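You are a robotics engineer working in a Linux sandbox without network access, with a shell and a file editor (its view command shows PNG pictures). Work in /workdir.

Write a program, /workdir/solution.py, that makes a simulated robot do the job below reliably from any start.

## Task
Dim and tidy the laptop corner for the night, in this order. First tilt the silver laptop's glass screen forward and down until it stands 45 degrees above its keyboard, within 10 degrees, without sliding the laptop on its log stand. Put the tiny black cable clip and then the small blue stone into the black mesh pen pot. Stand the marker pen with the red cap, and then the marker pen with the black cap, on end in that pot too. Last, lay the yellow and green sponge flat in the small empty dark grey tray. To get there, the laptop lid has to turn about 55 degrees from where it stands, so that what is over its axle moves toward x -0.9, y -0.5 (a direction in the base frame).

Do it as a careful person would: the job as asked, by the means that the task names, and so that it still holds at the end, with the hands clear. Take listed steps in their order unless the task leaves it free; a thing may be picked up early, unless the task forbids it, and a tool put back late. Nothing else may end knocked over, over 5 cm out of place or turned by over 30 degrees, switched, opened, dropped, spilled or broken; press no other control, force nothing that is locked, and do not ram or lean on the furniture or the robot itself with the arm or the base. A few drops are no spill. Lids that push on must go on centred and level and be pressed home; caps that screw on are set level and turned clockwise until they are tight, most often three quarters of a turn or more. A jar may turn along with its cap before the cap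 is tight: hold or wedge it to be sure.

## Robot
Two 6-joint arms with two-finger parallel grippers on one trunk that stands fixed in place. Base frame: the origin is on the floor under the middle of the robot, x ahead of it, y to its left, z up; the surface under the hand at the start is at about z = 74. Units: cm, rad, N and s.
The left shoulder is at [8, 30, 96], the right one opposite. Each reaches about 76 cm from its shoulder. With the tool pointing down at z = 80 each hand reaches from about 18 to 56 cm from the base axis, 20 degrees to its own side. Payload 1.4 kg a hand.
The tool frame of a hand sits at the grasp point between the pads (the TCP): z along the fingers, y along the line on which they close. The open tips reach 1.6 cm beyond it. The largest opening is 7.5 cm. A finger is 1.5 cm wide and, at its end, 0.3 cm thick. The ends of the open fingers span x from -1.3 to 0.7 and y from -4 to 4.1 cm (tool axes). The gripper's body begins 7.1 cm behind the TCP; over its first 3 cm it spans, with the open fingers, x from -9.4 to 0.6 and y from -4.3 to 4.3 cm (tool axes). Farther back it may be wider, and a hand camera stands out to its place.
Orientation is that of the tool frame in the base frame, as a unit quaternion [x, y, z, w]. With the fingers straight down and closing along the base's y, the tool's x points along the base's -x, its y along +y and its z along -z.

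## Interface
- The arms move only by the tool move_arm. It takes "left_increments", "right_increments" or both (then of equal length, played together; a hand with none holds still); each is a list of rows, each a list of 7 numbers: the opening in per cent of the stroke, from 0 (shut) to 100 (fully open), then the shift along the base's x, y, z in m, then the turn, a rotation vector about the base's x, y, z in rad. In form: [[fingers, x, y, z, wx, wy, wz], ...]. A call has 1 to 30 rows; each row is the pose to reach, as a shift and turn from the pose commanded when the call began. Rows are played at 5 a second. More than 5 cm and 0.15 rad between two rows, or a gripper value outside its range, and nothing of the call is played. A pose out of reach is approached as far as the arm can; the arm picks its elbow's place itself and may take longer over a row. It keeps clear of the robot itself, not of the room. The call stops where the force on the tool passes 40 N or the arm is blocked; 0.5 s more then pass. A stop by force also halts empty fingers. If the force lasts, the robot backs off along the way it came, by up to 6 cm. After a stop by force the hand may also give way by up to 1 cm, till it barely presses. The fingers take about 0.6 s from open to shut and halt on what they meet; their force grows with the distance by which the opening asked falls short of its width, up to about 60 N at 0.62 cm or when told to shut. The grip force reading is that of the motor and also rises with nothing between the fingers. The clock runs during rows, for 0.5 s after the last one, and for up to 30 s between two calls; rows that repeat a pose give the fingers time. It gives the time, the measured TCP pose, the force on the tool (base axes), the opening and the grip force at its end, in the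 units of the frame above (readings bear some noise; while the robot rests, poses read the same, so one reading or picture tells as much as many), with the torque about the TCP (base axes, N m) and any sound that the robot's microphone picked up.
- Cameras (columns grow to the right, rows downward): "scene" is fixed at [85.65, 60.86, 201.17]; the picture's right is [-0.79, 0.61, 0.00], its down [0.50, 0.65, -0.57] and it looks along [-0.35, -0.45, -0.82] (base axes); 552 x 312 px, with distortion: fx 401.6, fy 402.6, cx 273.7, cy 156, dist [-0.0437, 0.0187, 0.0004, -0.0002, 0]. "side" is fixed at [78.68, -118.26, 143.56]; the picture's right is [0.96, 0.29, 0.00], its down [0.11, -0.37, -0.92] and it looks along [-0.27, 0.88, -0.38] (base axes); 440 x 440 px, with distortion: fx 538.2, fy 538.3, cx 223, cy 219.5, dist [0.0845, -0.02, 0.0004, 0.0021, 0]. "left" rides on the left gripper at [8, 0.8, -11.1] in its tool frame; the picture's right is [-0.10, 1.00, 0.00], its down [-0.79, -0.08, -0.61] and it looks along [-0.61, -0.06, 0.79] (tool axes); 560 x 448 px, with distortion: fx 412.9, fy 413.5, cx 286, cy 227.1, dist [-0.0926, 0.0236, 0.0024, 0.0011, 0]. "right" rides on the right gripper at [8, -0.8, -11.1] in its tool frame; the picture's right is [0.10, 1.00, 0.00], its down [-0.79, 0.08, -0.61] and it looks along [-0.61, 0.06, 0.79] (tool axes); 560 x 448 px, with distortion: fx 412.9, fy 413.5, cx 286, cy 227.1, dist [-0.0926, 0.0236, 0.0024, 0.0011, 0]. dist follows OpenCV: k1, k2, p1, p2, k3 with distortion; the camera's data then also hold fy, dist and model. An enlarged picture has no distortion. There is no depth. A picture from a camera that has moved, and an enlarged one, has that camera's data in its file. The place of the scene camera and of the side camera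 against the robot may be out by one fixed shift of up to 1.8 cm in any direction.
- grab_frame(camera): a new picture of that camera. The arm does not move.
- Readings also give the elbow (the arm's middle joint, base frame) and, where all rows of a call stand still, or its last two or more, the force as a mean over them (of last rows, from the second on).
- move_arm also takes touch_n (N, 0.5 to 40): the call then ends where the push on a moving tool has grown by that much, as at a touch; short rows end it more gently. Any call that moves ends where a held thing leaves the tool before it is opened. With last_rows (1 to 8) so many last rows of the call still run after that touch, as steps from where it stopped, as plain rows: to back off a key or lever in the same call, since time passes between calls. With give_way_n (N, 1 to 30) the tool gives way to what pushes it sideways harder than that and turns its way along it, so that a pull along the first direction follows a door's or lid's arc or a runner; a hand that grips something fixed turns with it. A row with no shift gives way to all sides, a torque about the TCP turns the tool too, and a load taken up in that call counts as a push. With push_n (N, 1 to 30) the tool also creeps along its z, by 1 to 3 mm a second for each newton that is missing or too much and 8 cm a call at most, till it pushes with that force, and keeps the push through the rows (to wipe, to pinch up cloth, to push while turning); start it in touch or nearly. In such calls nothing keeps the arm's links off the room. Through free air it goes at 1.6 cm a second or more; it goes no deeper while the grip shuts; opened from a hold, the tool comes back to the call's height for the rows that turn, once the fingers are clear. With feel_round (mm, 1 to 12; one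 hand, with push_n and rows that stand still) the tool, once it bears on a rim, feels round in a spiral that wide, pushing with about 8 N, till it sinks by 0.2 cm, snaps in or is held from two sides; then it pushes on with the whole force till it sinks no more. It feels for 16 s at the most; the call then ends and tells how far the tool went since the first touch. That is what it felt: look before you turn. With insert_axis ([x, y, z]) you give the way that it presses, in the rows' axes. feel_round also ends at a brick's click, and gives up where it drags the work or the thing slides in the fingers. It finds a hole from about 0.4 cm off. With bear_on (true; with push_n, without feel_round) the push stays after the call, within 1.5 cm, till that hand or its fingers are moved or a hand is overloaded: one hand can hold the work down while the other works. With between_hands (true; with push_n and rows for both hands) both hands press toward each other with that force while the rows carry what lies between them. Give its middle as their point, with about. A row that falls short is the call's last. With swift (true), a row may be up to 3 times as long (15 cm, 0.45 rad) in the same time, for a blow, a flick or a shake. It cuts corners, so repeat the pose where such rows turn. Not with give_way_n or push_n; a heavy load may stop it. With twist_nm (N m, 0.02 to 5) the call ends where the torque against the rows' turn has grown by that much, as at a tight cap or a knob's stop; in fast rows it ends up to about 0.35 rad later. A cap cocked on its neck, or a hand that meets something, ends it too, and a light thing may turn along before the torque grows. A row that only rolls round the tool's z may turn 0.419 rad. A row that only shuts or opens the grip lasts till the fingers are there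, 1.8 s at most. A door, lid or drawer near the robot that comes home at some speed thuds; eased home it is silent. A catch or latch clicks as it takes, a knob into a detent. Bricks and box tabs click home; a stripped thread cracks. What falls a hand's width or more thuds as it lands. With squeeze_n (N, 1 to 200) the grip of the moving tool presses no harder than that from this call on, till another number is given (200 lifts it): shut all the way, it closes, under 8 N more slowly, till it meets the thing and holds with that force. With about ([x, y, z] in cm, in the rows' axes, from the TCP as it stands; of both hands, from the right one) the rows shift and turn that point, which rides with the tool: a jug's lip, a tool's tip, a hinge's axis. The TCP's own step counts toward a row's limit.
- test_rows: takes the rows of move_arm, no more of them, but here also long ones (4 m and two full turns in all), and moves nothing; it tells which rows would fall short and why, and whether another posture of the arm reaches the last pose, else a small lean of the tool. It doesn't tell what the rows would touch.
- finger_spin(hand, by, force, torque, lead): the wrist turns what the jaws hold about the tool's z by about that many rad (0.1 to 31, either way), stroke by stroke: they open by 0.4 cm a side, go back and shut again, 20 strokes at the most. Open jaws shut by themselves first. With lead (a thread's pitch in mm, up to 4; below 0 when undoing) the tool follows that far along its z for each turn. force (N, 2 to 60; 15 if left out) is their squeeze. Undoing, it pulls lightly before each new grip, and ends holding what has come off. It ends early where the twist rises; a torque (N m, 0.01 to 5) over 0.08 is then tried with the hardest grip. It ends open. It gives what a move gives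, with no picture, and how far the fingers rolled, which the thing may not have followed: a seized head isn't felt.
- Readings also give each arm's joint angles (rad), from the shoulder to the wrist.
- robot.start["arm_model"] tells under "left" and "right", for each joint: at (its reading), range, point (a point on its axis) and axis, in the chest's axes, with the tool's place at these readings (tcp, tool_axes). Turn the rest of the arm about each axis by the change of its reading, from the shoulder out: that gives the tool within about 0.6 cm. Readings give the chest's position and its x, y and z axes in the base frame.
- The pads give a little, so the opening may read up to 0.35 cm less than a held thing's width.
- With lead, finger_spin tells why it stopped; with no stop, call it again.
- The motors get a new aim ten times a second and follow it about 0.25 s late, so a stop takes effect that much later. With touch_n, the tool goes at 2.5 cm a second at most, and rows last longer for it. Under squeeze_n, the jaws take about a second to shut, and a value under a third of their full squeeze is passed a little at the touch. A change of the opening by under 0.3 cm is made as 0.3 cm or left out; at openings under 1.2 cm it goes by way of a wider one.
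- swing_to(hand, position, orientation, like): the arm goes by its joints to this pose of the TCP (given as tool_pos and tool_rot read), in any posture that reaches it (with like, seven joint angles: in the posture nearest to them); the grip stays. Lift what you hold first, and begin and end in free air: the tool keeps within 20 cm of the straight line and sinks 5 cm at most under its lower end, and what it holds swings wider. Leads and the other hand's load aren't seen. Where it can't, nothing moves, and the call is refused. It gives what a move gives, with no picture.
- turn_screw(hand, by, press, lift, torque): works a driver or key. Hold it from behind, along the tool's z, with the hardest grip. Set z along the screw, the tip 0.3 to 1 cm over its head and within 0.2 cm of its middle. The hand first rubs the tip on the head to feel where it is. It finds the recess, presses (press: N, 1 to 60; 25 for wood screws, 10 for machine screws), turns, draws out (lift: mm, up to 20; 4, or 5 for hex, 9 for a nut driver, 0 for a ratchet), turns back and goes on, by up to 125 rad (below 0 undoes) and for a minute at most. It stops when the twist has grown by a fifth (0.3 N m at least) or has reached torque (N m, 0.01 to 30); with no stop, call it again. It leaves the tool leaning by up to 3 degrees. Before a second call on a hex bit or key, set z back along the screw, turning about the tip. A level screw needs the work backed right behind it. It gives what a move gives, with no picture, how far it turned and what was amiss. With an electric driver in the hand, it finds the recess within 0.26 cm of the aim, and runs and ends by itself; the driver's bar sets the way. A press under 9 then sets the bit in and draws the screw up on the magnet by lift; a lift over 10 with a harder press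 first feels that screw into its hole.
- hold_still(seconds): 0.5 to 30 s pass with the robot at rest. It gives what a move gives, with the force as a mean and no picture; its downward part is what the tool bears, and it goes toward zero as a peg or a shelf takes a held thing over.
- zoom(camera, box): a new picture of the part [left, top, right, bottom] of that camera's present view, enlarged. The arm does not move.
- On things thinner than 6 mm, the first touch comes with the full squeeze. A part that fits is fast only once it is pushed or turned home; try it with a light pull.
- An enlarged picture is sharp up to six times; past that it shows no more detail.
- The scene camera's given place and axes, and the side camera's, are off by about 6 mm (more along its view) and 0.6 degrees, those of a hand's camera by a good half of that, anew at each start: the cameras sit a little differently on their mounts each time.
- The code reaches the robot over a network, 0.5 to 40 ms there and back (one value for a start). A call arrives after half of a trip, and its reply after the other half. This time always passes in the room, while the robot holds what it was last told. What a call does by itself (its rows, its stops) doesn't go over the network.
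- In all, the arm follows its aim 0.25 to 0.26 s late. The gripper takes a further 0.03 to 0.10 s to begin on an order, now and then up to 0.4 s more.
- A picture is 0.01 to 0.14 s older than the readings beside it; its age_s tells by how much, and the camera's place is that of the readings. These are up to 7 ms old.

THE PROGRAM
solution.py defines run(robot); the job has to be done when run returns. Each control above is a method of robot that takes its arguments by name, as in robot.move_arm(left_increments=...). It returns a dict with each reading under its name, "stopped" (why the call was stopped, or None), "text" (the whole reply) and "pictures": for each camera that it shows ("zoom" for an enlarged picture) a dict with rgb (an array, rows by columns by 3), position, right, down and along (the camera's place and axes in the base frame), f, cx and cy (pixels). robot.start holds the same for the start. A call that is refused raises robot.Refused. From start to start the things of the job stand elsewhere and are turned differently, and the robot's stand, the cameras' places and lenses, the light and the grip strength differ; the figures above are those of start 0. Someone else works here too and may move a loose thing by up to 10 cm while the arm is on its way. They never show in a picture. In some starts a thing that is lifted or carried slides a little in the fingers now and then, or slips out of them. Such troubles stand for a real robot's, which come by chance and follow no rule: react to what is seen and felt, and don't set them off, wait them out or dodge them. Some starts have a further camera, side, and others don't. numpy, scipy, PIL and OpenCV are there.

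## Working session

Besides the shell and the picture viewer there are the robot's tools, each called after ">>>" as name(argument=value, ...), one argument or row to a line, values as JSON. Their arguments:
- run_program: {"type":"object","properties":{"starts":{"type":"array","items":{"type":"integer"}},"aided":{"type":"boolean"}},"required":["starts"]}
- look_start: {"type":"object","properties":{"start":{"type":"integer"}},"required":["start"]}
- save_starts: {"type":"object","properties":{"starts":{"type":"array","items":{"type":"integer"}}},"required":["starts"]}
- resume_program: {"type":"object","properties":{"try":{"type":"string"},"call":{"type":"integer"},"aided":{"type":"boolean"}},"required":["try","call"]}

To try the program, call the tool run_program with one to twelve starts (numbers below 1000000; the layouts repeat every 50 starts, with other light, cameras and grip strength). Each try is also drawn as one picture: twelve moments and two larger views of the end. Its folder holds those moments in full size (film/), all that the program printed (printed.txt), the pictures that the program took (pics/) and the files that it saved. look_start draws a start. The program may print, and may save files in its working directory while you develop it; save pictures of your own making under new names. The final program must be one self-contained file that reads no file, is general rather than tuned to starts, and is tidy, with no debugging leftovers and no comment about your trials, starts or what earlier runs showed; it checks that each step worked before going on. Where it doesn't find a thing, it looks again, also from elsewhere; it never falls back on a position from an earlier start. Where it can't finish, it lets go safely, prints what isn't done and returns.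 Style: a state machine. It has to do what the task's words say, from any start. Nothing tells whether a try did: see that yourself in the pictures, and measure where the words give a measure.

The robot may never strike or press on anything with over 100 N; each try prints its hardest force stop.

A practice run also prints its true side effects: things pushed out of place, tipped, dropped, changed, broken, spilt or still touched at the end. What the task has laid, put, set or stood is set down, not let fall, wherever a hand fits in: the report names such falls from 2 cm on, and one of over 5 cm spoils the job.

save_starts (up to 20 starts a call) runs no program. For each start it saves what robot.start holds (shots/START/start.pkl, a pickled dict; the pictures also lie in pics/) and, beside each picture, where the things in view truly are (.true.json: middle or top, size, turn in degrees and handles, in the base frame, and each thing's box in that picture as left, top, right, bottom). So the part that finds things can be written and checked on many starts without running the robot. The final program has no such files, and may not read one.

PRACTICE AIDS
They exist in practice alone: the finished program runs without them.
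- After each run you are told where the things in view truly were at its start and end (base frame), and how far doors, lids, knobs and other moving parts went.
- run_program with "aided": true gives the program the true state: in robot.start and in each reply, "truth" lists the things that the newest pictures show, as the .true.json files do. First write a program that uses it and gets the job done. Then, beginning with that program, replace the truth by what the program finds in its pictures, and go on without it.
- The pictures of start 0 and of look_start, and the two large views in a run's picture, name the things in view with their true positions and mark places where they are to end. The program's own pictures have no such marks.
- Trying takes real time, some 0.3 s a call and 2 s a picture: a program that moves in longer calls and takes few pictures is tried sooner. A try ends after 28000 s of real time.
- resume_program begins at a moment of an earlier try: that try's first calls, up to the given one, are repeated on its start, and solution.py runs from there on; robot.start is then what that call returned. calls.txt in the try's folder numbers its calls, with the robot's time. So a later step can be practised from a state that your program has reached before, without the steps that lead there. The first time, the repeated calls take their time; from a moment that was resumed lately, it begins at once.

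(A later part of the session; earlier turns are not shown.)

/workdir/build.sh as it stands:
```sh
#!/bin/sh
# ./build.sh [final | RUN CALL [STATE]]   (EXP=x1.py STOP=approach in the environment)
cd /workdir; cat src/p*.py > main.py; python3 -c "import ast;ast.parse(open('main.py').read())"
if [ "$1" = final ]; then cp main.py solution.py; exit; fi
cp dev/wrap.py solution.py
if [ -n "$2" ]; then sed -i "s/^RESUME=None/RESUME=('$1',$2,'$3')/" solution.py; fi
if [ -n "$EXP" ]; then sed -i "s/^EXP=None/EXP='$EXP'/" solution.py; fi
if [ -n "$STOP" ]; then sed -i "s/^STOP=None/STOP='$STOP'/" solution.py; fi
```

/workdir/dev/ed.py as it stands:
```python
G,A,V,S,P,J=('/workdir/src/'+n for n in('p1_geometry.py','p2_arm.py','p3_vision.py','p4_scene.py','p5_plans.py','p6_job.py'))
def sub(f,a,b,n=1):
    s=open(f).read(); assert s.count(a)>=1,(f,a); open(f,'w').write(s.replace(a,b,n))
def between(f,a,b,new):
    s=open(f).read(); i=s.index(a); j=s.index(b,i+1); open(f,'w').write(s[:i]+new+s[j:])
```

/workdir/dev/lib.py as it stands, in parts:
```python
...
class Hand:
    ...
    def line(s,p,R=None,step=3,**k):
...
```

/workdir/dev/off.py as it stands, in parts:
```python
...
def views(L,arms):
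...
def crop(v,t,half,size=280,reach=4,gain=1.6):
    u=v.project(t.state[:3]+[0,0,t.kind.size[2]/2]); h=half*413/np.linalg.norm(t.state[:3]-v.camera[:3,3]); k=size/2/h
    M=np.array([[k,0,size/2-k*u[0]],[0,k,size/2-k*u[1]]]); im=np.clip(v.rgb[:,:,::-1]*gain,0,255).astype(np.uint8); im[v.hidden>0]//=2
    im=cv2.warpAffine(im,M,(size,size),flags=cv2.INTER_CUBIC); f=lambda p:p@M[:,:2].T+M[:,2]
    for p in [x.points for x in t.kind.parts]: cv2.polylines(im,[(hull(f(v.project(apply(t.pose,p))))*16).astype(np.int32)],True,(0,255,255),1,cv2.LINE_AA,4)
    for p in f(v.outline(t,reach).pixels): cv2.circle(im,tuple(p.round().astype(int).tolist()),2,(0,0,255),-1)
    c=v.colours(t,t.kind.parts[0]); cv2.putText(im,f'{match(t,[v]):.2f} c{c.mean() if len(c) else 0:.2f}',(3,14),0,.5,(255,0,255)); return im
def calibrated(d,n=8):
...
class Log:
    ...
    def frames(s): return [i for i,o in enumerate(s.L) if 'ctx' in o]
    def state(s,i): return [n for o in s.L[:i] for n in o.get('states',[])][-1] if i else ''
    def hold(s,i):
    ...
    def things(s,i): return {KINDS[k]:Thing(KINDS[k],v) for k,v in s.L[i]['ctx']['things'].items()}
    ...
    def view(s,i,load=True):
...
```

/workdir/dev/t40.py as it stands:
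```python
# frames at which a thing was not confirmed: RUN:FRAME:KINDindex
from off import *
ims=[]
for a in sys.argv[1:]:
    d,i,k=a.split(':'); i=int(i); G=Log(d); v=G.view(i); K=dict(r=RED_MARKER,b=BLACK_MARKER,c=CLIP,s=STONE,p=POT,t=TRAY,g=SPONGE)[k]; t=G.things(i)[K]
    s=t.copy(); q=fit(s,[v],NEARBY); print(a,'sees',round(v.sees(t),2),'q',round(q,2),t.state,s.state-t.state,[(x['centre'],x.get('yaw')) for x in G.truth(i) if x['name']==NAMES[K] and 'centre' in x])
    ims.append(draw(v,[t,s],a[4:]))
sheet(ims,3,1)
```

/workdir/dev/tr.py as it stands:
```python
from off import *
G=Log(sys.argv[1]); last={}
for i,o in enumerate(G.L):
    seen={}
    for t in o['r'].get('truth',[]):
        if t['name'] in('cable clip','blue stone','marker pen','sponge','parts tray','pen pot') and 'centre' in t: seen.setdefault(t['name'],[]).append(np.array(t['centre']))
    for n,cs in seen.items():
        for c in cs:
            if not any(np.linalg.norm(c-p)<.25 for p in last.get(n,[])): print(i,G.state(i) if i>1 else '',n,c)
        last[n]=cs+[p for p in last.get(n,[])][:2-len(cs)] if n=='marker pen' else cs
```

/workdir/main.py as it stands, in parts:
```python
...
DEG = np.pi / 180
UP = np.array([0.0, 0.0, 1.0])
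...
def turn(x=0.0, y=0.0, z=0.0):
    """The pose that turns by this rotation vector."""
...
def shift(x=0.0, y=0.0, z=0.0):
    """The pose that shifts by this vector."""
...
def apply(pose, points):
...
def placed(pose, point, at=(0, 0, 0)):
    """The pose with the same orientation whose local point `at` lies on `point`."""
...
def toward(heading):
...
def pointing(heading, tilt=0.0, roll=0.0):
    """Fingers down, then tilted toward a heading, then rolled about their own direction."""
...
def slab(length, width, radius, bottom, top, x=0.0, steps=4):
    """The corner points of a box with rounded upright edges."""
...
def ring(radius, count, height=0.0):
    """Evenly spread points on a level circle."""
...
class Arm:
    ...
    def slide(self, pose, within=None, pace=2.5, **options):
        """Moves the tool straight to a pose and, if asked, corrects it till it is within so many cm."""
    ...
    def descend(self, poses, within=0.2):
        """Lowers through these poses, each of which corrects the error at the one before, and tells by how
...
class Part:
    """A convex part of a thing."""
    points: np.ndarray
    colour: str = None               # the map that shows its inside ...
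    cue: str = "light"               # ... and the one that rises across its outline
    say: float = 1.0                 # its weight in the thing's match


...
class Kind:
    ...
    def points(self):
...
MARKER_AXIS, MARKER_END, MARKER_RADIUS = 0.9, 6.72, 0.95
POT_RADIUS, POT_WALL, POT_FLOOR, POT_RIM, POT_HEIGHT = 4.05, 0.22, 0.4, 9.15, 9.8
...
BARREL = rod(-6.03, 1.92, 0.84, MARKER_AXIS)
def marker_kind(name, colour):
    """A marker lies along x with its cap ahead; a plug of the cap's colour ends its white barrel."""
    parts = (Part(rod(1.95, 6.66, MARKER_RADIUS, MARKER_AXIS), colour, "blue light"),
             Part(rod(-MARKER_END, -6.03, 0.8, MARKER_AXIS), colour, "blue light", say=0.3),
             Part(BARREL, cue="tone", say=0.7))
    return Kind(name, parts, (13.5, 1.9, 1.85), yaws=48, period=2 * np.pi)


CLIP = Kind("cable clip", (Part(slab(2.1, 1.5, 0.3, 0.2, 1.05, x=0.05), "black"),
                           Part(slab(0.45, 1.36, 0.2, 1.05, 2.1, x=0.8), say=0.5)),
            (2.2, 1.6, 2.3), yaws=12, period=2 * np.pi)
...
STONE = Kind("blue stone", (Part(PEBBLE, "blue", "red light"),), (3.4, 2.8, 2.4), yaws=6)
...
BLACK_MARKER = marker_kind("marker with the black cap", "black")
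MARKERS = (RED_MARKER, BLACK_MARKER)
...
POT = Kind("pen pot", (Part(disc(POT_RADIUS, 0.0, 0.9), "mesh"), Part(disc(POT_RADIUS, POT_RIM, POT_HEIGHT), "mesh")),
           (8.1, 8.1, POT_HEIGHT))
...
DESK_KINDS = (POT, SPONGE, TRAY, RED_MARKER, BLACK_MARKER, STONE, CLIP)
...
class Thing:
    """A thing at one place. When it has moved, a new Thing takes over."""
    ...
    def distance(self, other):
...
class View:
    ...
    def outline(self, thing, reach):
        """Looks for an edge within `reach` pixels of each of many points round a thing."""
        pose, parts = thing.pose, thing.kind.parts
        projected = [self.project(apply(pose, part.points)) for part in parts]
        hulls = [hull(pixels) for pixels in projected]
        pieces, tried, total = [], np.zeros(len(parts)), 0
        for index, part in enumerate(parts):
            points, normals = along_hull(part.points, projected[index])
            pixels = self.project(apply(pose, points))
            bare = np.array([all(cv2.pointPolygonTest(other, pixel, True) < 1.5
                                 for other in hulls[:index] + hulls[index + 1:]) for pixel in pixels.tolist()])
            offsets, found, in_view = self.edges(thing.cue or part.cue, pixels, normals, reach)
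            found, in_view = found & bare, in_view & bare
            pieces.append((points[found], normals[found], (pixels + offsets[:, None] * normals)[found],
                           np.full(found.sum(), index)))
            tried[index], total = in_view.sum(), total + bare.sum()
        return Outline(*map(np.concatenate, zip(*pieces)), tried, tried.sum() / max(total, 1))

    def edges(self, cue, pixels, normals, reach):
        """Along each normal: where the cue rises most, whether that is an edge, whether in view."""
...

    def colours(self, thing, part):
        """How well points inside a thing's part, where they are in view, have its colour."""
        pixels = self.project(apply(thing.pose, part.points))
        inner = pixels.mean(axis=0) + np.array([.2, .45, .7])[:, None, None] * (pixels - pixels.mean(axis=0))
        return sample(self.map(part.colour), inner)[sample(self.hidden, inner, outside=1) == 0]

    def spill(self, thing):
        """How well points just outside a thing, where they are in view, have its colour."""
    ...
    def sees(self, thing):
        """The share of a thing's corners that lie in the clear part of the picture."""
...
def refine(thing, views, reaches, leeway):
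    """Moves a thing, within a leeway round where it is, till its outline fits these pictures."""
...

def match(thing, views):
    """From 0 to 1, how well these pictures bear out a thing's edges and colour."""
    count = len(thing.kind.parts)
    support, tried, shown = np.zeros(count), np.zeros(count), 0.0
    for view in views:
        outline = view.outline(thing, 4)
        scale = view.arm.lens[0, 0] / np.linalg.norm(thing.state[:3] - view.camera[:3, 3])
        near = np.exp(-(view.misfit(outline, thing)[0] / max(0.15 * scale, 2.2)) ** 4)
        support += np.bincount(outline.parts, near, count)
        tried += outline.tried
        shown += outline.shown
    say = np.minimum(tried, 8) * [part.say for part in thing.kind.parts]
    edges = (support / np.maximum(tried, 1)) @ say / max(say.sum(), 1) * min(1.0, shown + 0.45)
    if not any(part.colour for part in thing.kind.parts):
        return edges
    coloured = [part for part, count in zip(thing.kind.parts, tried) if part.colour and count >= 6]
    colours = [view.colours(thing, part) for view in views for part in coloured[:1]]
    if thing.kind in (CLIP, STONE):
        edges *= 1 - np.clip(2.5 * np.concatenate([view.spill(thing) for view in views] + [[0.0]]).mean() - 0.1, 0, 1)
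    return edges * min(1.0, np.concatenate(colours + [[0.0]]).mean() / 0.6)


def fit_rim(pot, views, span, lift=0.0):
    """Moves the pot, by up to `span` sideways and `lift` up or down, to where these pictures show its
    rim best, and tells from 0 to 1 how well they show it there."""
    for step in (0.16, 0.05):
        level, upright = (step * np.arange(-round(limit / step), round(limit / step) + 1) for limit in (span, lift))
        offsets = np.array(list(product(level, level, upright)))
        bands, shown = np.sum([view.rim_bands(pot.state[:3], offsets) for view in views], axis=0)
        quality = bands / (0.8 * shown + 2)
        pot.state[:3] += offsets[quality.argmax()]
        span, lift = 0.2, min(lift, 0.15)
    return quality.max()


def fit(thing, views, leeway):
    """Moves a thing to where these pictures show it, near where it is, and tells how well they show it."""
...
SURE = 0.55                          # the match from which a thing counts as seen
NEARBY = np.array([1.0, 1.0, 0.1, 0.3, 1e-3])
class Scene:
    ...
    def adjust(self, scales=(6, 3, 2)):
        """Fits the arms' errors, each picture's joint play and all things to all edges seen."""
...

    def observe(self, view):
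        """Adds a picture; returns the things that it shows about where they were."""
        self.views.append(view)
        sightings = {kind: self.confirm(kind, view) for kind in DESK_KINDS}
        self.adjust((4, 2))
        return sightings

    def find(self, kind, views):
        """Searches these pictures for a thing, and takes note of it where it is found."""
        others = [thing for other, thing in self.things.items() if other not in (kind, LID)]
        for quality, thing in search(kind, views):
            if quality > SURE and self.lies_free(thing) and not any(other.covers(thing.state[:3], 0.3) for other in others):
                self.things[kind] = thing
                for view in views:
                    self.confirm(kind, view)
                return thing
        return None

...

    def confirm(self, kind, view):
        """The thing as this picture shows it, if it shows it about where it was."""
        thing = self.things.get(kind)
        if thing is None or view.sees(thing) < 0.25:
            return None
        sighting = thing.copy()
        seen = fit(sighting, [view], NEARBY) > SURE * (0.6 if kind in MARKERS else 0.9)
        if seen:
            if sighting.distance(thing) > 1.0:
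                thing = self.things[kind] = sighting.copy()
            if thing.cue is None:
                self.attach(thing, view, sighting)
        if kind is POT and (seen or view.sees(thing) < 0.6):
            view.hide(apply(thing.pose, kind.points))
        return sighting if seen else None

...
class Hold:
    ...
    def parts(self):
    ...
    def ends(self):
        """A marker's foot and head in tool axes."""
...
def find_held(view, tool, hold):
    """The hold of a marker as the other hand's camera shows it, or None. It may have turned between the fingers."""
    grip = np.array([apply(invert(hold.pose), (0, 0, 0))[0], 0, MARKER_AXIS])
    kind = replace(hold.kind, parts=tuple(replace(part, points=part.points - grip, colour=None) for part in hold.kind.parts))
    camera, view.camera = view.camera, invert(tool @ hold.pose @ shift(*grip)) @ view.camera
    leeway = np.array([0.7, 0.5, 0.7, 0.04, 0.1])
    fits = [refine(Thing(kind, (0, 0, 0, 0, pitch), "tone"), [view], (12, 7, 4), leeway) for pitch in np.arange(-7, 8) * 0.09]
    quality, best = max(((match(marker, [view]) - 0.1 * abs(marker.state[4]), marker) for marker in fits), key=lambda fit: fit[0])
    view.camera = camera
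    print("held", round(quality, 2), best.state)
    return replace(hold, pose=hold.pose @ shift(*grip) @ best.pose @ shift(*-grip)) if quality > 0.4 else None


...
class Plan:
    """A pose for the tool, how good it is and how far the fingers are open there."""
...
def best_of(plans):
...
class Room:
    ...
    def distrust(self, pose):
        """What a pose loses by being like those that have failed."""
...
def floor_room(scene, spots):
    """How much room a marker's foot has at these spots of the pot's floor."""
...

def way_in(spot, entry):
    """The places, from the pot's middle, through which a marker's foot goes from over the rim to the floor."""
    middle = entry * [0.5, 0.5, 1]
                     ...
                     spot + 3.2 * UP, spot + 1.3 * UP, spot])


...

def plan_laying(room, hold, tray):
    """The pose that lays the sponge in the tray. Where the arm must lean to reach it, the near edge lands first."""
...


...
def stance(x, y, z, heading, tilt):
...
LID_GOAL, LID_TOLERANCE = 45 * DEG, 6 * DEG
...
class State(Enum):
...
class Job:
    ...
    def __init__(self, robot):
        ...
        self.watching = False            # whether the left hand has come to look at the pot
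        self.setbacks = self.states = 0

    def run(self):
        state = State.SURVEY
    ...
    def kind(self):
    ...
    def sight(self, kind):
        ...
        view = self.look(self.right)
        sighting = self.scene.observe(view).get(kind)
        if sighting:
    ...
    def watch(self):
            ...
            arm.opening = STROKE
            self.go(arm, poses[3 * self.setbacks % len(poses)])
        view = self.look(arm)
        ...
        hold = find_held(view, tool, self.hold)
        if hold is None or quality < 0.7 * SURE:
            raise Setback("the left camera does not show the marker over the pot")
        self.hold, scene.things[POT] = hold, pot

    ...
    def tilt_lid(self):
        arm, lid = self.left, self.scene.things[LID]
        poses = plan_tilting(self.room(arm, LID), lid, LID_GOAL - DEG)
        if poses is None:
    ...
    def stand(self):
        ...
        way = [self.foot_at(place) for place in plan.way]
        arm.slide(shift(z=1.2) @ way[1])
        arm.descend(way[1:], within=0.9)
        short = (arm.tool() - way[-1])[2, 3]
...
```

View /workdir/view/a.png

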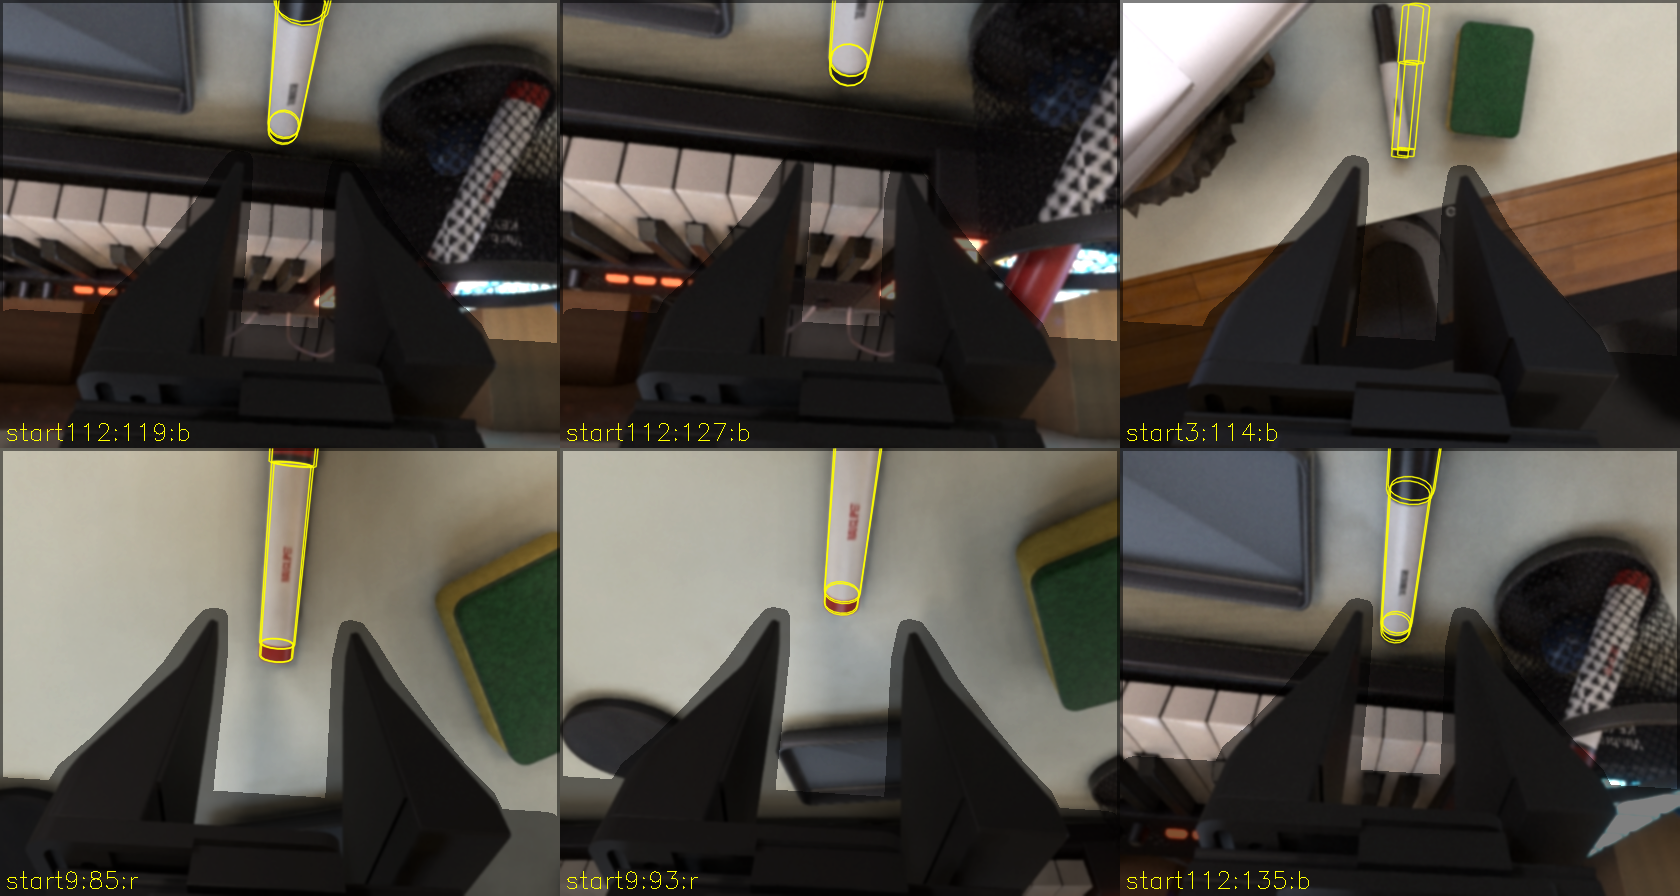

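```bash
cd /workdir/dev && python3 - <<'E'
from off import *
G=Log('023_start3'); last=None
for i in G.frames():
    t=G.things(i).get(BLACK_MARKER)
    if t is not None and i<120 and (last is None or np.abs(t.state-last).max()>.04): print(i,G.state(i),t.state); last=t.state
print(G.frames())
E
python3 tr.py 023_start3 | grep marker | head -8
```

```text
20 find_lid [38.35 -8.3  73.99 -0.06  0.  ]
22 find_lid [38.29 -8.3  73.99 -0.06  0.  ]
24 find_lid [38.25 -8.27 73.99 -0.06  0.  ]
26 find_lid [38.22 -8.06 73.99 -0.06  0.  ]
34 check_lid [38.54 -7.72 73.99 -0.06  0.  ]
38 approach [38.35 -9.49 74.   -0.3   0.  ]
62 approach [38.43 -9.47 74.   -0.3   0.  ]
79 check_pot [38.48 -9.48 74.   -0.3   0.  ]
109 check_pot [38.49 -9.05 74.   -0.29  0.  ]
[3, 5, 7, 9, 11, 13, 15, 17, 20, 22, 24, 26, 34, 36, 38, 45, 47, 55, 57, 60, 62, 69, 71, 79, 81, 83, 85, 92, 96, 109, 111, 114, 116, 118, 120, 122, 129, 132, 142, 144, 151, 154, 166, 168, 170, 172, 182, 191, 194, 196]
0  marker pen [ 41.8 -37.   74.9]
0  marker pen [38.9 -8.4 74.9]
90 grasp marker pen [ 41.8 -37.1  80.9]
91 aim marker pen [ 50.7 -25.3  87.3]
93 offer marker pen [ 55.2 -14.5  93.1]
97 stand marker pen [ 55.7 -14.9  92.2]
98 stand marker pen [ 56.  -15.   91.2]
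99 stand marker pen [ 55.9 -14.9  89.1]
```

```bash
cd /workdir/dev && python3 t40.py 023_start3:36:b 023_start3:34:b 023_start3:38:b
```

```text
023_start3:36:b sees 0.5 q 0.66 [38.54 -7.72 73.99 -0.06  0.  ] [-0.16 -1.36 -0.02 -0.23 -0.  ] [([41.8, -37.0, 74.9], 63.0), ([38.9, -8.4, 74.9], -4.0)]
023_start3:34:b sees 0.0 q 0.0 [38.54 -7.72 73.99 -0.06  0.  ] [0. 0. 0. 0. 0.] [([41.8, -37.0, 74.9], 63.0), ([38.9, -8.4, 74.9], -4.0)]
023_start3:38:b sees 0.0 q 0.0 [38.35 -9.49 74.   -0.3   0.  ] [0. 0. 0. 0. 0.] [([41.8, -37.0, 74.9], 63.0), ([38.9, -8.4, 74.9], -4.0)]
```

View /workdir/view/a.png

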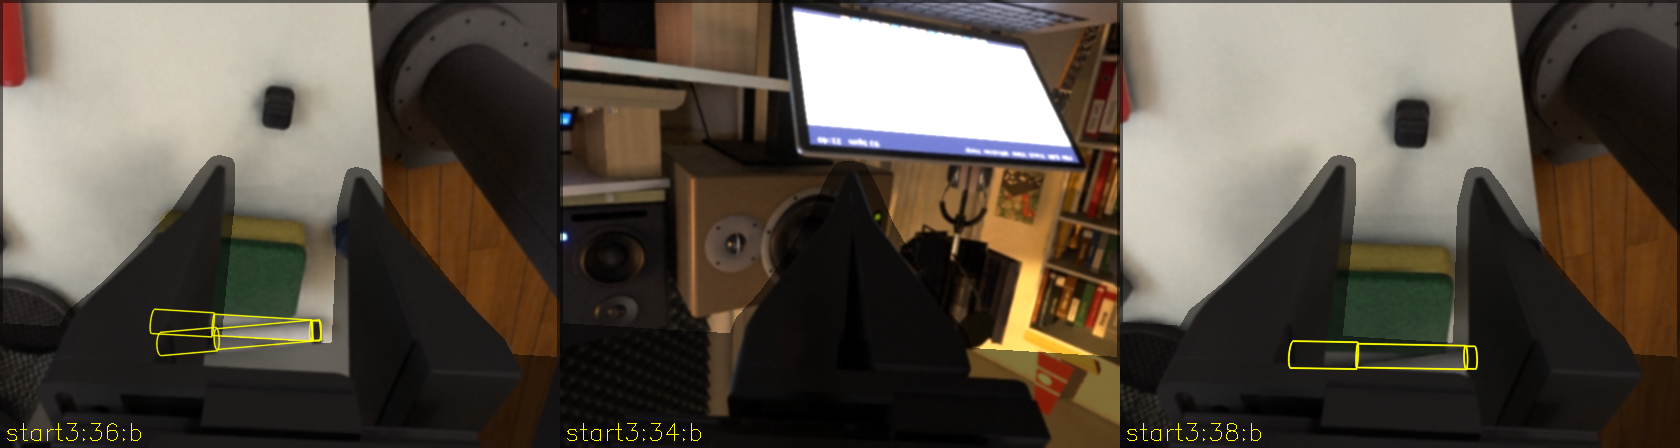

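```bash
cd /workdir && cat > /tmp/e.py <<'E'
from ed import *
sub(V,'''Part(BARREL, cue="tone", say=0.7))''','''Part(BARREL, "white", "tone", say=0.7))''')
sub(V,'''Part(slab(0.45, 1.36, 0.2, 1.05, 2.1, x=0.8), say=0.5)),''','''Part(slab(0.45, 1.36, 0.2, 1.05, 2.1, x=0.8), "black", say=0.5)),''')
sub(V,'''    colour: str = None               # the map''','''    colour: str                      # the map''')
sub(V,'''        pieces, tried, total = [], np.zeros(len(parts)), 0
''','''        depths = [np.linalg.norm(apply(pose, part.points.mean(axis=0)) - self.camera[:3, 3]) for part in parts]
        pieces, tried, total = [], np.zeros(len(parts)), 0
''')
sub(V,'''            bare = np.array([all(cv2.pointPolygonTest(other, pixel, True) < 1.5
                                 for other in hulls[:index] + hulls[index + 1:]) for pixel in pixels.tolist()])
''','''            covers = [cover for other, cover, depth in zip(parts, hulls, depths)
                      if other is not part and (other.colour == part.colour or depth < depths[index])]
            bare = np.array([all(cv2.pointPolygonTest(cover, pixel, True) < 1.5 for cover in covers)
                             for pixel in pixels.tolist()])
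''')
sub(V,'''    def colours(self, thing, part):
        """How well points inside a thing's part, where they are in view, have its colour."""
        pixels = self.project''','''    def colours(self, thing):
        """How well points inside a thing's plainest part, where they are in view, have its colour."""
        part = thing.kind.parts[0]
        pixels = self.project''')
sub(V,'''def match(thing, views):
    """From 0 to 1, how well these pictures bear out a thing's edges and colour."""''','''def edge_match(thing, views):
    """From 0 to 1, how well these pictures bear out a thing's edges."""''')
between(V,'''    edges = (support / np.maximum(tried, 1))''','''def fit_rim(''','''    return (support / np.maximum(tried, 1)) @ say / max(say.sum(), 1) * min(1.0, shown + 0.45)


def match(thing, views):
    """From 0 to 1, how well these pictures bear out a thing's edges and colour."""
    colours = np.concatenate([view.colours(thing) for view in views])
    quality = edge_match(thing, views) * (min(1.0, colours.mean() / 0.6) if len(colours) >= 8 else 0.55)
    if thing.kind in (CLIP, STONE):
        quality *= 1 - np.clip(2.5 * np.concatenate([view.spill(thing) for view in views] + [[0.0]]).mean() - 0.1, 0, 1)
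    return quality


''')
sub(P,'''points=part.points - grip, colour=None)''','''points=part.points - grip)''')
sub(P,'''    fits = [refine(Thing(kind, (0, 0, 0, 0, pitch), "tone"), [view], (12, 7, 4), leeway) for pitch in np.arange(-7, 8) * 0.09]
    quality, best = max(((match(marker, [view]) - 0.1 * abs(marker.state[4]), marker) for marker in fits), key=lambda fit: fit[0])''','''    fits = [refine(Thing(kind, (x, 0, 0, 0, pitch), "tone"), [view], (12, 7, 4), leeway)
            for x in (0, -0.9, 0.9) for pitch in np.arange(-7, 8) * 0.09]
    quality, best = max(((edge_match(marker, [view]) - np.abs(marker.state) @ (0.03, 0.03, 0.03, 0, 0.1), marker)
                         for marker in fits), key=lambda fit: fit[0])''')
# scene
between(S,'''    def observe(self, view):''','''    def find(self, kind''','''    def observe(self, view, wanted=None):
        """Adds a picture; returns the wanted thing as it shows it, if that is about where it was."""
        self.views.append(view)
        sightings = {kind: self.confirm(kind, view, kind in (wanted, POT)) for kind in DESK_KINDS}
        self.adjust((4, 2))
        return sightings.get(wanted)

''')
sub(S,'''    def confirm(self, kind, view):
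        """The thing as this picture shows it, if it shows it about where it was."""
        thing = self.things.get(kind)
        if thing is None or view.sees(thing) < 0.25:''','''    def confirm(self, kind, view, follow=False):
        """The thing as this picture shows it, if it shows it where it was; to follow it, also a little way off."""
        thing = self.things.get(kind)
        if thing is None or view.sees(thing) < (0.25 if follow else 0.6):''')
sub(S,'''        seen = fit(sighting, [view], NEARBY) > SURE * (0.6 if kind in MARKERS else 0.9)
        if seen:
''','''        seen = fit(sighting, [view], NEARBY) > SURE * (0.6 if kind in MARKERS and follow else 0.9)
        if seen and (follow or sighting.distance(thing) < 1.0):
''')
sub(J,"self.scene.observe(view).get(kind)","self.scene.observe(view, kind)")
# way in
between(P,'''def way_in(spot, entry):''','''def plan_laying(''','''def way_in(spot, entry, gate, heights):
    """The places, from the pot's middle, through which a marker's foot goes from over the rim to the floor."""
    return np.array([*(gate + height * UP for height in heights), (entry + spot) / 2 + 1.2 * UP,
                     spot + 3.2 * UP, spot + 1.3 * UP, spot])


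def stances(scene, bearing):
    """The ways in which a marker may go into the pot, as (score, its direction, the places of its foot).
    A marker that is let go leans right across the pot, so the first leaves room beside that line."""
    spots = np.r_[ring(2.85, 24, POT_FLOOR), ring(1.4, 6, POT_FLOOR)]
    entries = np.r_[ring(2.1, 12, POT_HEIGHT), ring(1.1, 6, POT_HEIGHT)]
    free = np.minimum(floor_room(scene, spots), 1.3) - 0.3 * (np.linalg.norm(spots[:, :2], axis=1) < 2)
    found = []
    for (spot, room), entry in product(zip(spots, free), entries):
        lean, outward = entry - spot, spot[:2] / np.linalg.norm(spot[:2])
        if np.linalg.norm(lean[:2]) > 3.6:
            continue
        for share in (0.5, 0.8) if scene.standing else (0.5,):
            gate = entry * [share, share, 1]
            if scene.standing:
                way, other = way_in(spot, entry, gate, (5.4, 4.2, 2.4, 0.6, -1.3)), next(iter(scene.standing.values()))
                swept = (way[3:, None] + np.linspace(0, 1.4, 12)[:, None] * lean).reshape(-1, 1, 3)
                beside, past = (np.linalg.norm(step, axis=-1).min() - 2 * MARKER_RADIUS
                                for step in (swept - other, (gate - other[-1])[:2]))
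                score = 3 * min(beside, 0.8) + 3 * min(past - 1.2, 0) - 2 * np.linalg.norm(gate[:2]) * (share - 0.5)
            else:
                way = way_in(spot, entry, gate, (3.0, 1.8, 0.6, -1.3))
                beside = np.abs(spots[:, :2] @ (outward[1], -outward[0])) - 2 * MARKER_RADIUS + 0.5
                askew = np.linalg.norm(lean[:2] + 2.5 * outward)
                score = 2 * np.minimum(free, beside).max() - 0.4 * askew - max(outward @ toward(bearing)[:2], 0)
            found.append((3 * room + score, lean / np.linalg.norm(lean), way))
    return sorted(found, key=lambda stance: -stance[0])


def plan_standing(scene, room, hold):
    """The poses that stand a marker on a free spot of the pot's floor."""
    middle, opening = room.pot.state[:3], hold.width + 1.6
    foot, head = hold.ends()
    axis, bearing = (head - foot) / np.linalg.norm(head - foot), room.bearing(middle)
    options = [(score - 0.5 * abs(turned), lean, way, turned) for score, lean, way in stances(scene, bearing)[:120]
               for turned in (0, -0.35, 0.35, -0.7, 0.7)]
    best = None
    for score, lean, way, turned in sorted(options, key=lambda option: -option[0]):
        if best and best.score > score + 1.6:
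            break
        pose = pointing(bearing + turned, np.arctan2(-axis[0], -axis[2]))
        pose = turn(*np.cross(pose[:3, :3] @ axis, lean)) @ pose
        poses = [placed(pose, middle + place, foot) for place in way[[-1, 0, -5, -3]]]
        gap = room.gap(poses[:1], opening, landing=True)
        if gap > 0.25 and room.gap(poses[1:], opening, landing=True) > 0.25:
            score += 2 * min(gap, 1.0) - room.distrust(poses[0])
            best = best_of((best, Plan(score, poses[0], opening, way=way)))
    return best


''')
sub(J,'''        arm.slide(shift(z=1.2) @ way[1])
        arm.descend(way[1:], within=0.9)''','''        arm.slide(way[1])
        arm.descend(way[2:], within=0.9)''')
sub(J,"poses[3 * self.setbacks % len(poses)]","poses[3 * self.blind_looks % len(poses)]")
sub(J,'''        if hold is None or quality < 0.7 * SURE:
''','''        if hold is None or quality < 0.7 * SURE:
            self.blind_looks += 1
''')
sub(J,'''        self.setbacks = self.states = 0

    def run''','''        self.setbacks = self.states = self.blind_looks = 0

    def run''')
sub(J,'''        self.setbacks = self.states = 0
        return State.APPROACH if''','''        self.setbacks = self.states = self.blind_looks = 0
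        return State.APPROACH if''')
sub(J,"lid, LID_GOAL - DEG)","lid, LID_GOAL + DEG)")
E
PYTHONPATH=dev python3 /tmp/e.py; ./build.sh; cd dev; sed -i 's/v.colours(t,t.kind.parts\[0\])/v.colours(t)/' off.py; python3 t40.py 023_start112:119:b 023_start112:127:b 023_start9:85:r 023_start9:93:r 023_start112:135:b | cut -c1-120;  python3 t33.py 023_start112 023_start2 023_start3 023_start9 2>&1 | grep -v "^held\|^align" | cut -c1-200; python3 t30.py 017_start57 017_start12 015_start0 017_start4 023_start112 023_start2 023_start3 023_start9
```

```text
023_start112:119:b sees 0.67 q 0.38 [ 59.1  -15.04  73.97   3.19   0.  ] [-0.   -0.06  0.    0.01  0.  ] [([62.9, -7.2, 
023_start112:127:b sees 0.5 q 0.33 [ 59.29 -14.97  73.99   3.19  -0.  ] [-0.09 -0.13  0.05  0.01 -0.  ] [([62.9, -7.2, 8
023_start9:85:r sees 0.83 q 0.47 [ 32.62 -27.84  74.     2.99   0.  ] [-0.07 -0.09  0.06  0.01 -0.  ] [([32.8, -28.1, 74
023_start9:93:r sees 0.5 q 0.42 [ 32.62 -27.86  74.     2.98   0.  ] [-0.02 -0.05  0.04  0.01 -0.  ] [([32.8, -28.1, 74.
023_start112:135:b sees 0.83 q 0.81 [ 59.3  -15.02  73.99   3.2   -0.  ] [ 0.21 -0.04  0.03 -0.   -0.  ] [([62.8, -6.7, 
start112 100 pot 1.00 align 1.0 [ 0.37 -1.27  0.  ] held 0.87 [-0.19 -0.02  0.37  0.    0.01]  err [-0.17  0.31  0.05]
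start112 164 pot 0.86 align 0.89 [-0.16 -1.49  0.  ] held 0.94 [ 0.19 -0.32 -0.26 -0.   -0.05]  err [ 0.03 -0.36  0.23]
start112 166 pot 0.86 held 0.81 [ 0.19  0.12  0.17  0.02 -0.01]  err [0.13 0.23 0.06]
start112 178 pot 0.79 held 0.84 [1.14 0.01 0.12 0.   0.05]  err [ 0.04  0.16 -0.01]
start112 180 pot 0.80 held 0.9 [ 0.2  -0.09 -0.01  0.01 -0.01]  err [0.04 0.08 0.04]
start2 100 pot 0.76 align 0.75 [ 0.32 -1.12  0.  ] held 0.85 [ 0.23 -0.05  0.48  0.   -0.07]  err [-0.06 -0.23  0.11]
start2 150 pot 0.81 align 0.81 [ 2.51 -1.39 -1.2 ] held 0.78 [ 0.31  0.29  0.63 -0.03 -0.02]  err [-0.1  -0.03  0.54]
start3 96 pot 0.77 align 0.78 [ 0.21 -1.12  0.  ] held 0.82 [ 0.13 -0.26 -0.44 -0.    0.03]  err [ 0.21 -0.16 -0.03]
start3 132 pot 0.67 align 0.67 [ 0.   -0.85  0.  ] held 0.78 [ 0.09  0.77 -0.29 -0.01 -0.19]  err [ 0.15 -0.19  0.22]
start3 154 pot 0.70 align 0.84 [ 1.28 -1.7  -1.2 ] held 0.83 [-0.07 -0.03  0.11  0.   -0.02]  err [ 0.19  0.01 -0.12]
start9 113 pot 0.93 align 0.95 [ 2.19 -1.17 -1.2 ] held 0.68 [ 0.16 -0.71 -0.35  0.01  0.01]  err [ 0.78 -0.5   0.17]
start9 159 pot 0.88 align 0.85 [-0.05 -1.23  0.  ] held 0.79 [-0.16  0.27 -0.41 -0.01 -0.01]  err [ 0.3  -0.37 -0.23]
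start9 171 pot 0.79 align 0.79 [-0.48 -0.53  0.  ] held 0.76 [-0.32  0.72 -0.33 -0.03 -0.05]  err [-0.19 -0.61 -0.13]
start57   pot 0.2 0.96/0.25  spon 0.3 0.80/0.34  tray 0.2 0.94/0.32  pen 0.1 0.90/0.51  pen 0.3 0.80/0.52  ston 0.3 0.65/0.04  clip 0.3 0.92/0.30 
start12   pot 0.4 0.93/0.52  spon 0.2 0.97/0.36  tray 0.2 0.94/0.33  pen 0.2 0.83/0.42  pen 0.2 0.77/0.53  ston 0.2 0.96/0.35  clip 0.2 0.96/0.44 
start0    pot 0.1 0.88/0.33  spon 0.1 0.99/0.29  tray 0.1 0.90/0.39  pen 0.0 0.79/0.34  pen 0.2 0.83/0.42  ston 0.1 0.96/0.24  clip 0.1 0.91/0.35 
start4    pot 0.3 0.88/0.28  spon 0.3 0.90/0.31  tray 0.3 0.86/0.36  pen 0.3 0.87/0.42  pen 0.3 0.83/0.30  ston 0.3 0.95/0.19  clip 0.3 0.93/0.32 
start112  pot 0.3 0.91/0.49  spon 0.2 0.96/0.42  tray 0.2 0.96/0.37  pen 0.3 0.83/0.41  pen 0.2 0.78/0.56  ston 0.2 0.93/0.35  clip 0.2 0.96/0.47 
start2    pot 0.3 0.90/0.40  spon 0.2 0.96/0.51  tray 0.2 0.86/0.24  pen 0.2 0.84/0.48  pen 0.2 0.76/0.42  ston 0.4 0.82/0.18  clip 0.2 0.86/0.30 
start3    pot 0.3 0.84/0.32  spon 0.3 1.00/0.00  tray 0.0 0.93/0.57  pen 0.3 0.91/0.47  pen 0.4 0.86/0.38  ston 0.4 0.62/0.13  clip 0.3 0.93/0.35 
start9    pot 0.0 0.85/0.39  spon 0.2 0.95/0.51  tray 0.1 0.92/0.31  pen 0.2 0.84/0.45  pen 0.2 0.86/0.51  ston 0.2 0.87/0.61  clip 0.3 0.91/0.30 
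```

```bash
cd /workdir; ls; wc -l src/*.py; cat build.sh
```

```text
__pycache__
build.sh
dev
main.py
pics
runs
shots
solution.py
src
start0
view
   116 src/p1_geometry.py
   233 src/p2_arm.py
   596 src/p3_vision.py
   182 src/p4_scene.py
   407 src/p5_plans.py
   492 src/p6_job.py
  2026 total
#!/bin/sh
# ./build.sh [final | RUN CALL [STATE]]   (EXP=x1.py STOP=approach in the environment)
cd /workdir; cat src/p*.py > main.py; python3 -c "import ast;ast.parse(open('main.py').read())"
if [ "$1" = final ]; then cp main.py solution.py; exit; fi
cp dev/wrap.py solution.py
if [ -n "$2" ]; then sed -i "s/^RESUME=None/RESUME=('$1',$2,'$3')/" solution.py; fi
if [ -n "$EXP" ]; then sed -i "s/^EXP=None/EXP='$EXP'/" solution.py; fi
if [ -n "$STOP" ]; then sed -i "s/^STOP=None/STOP='$STOP'/" solution.py; fi
```

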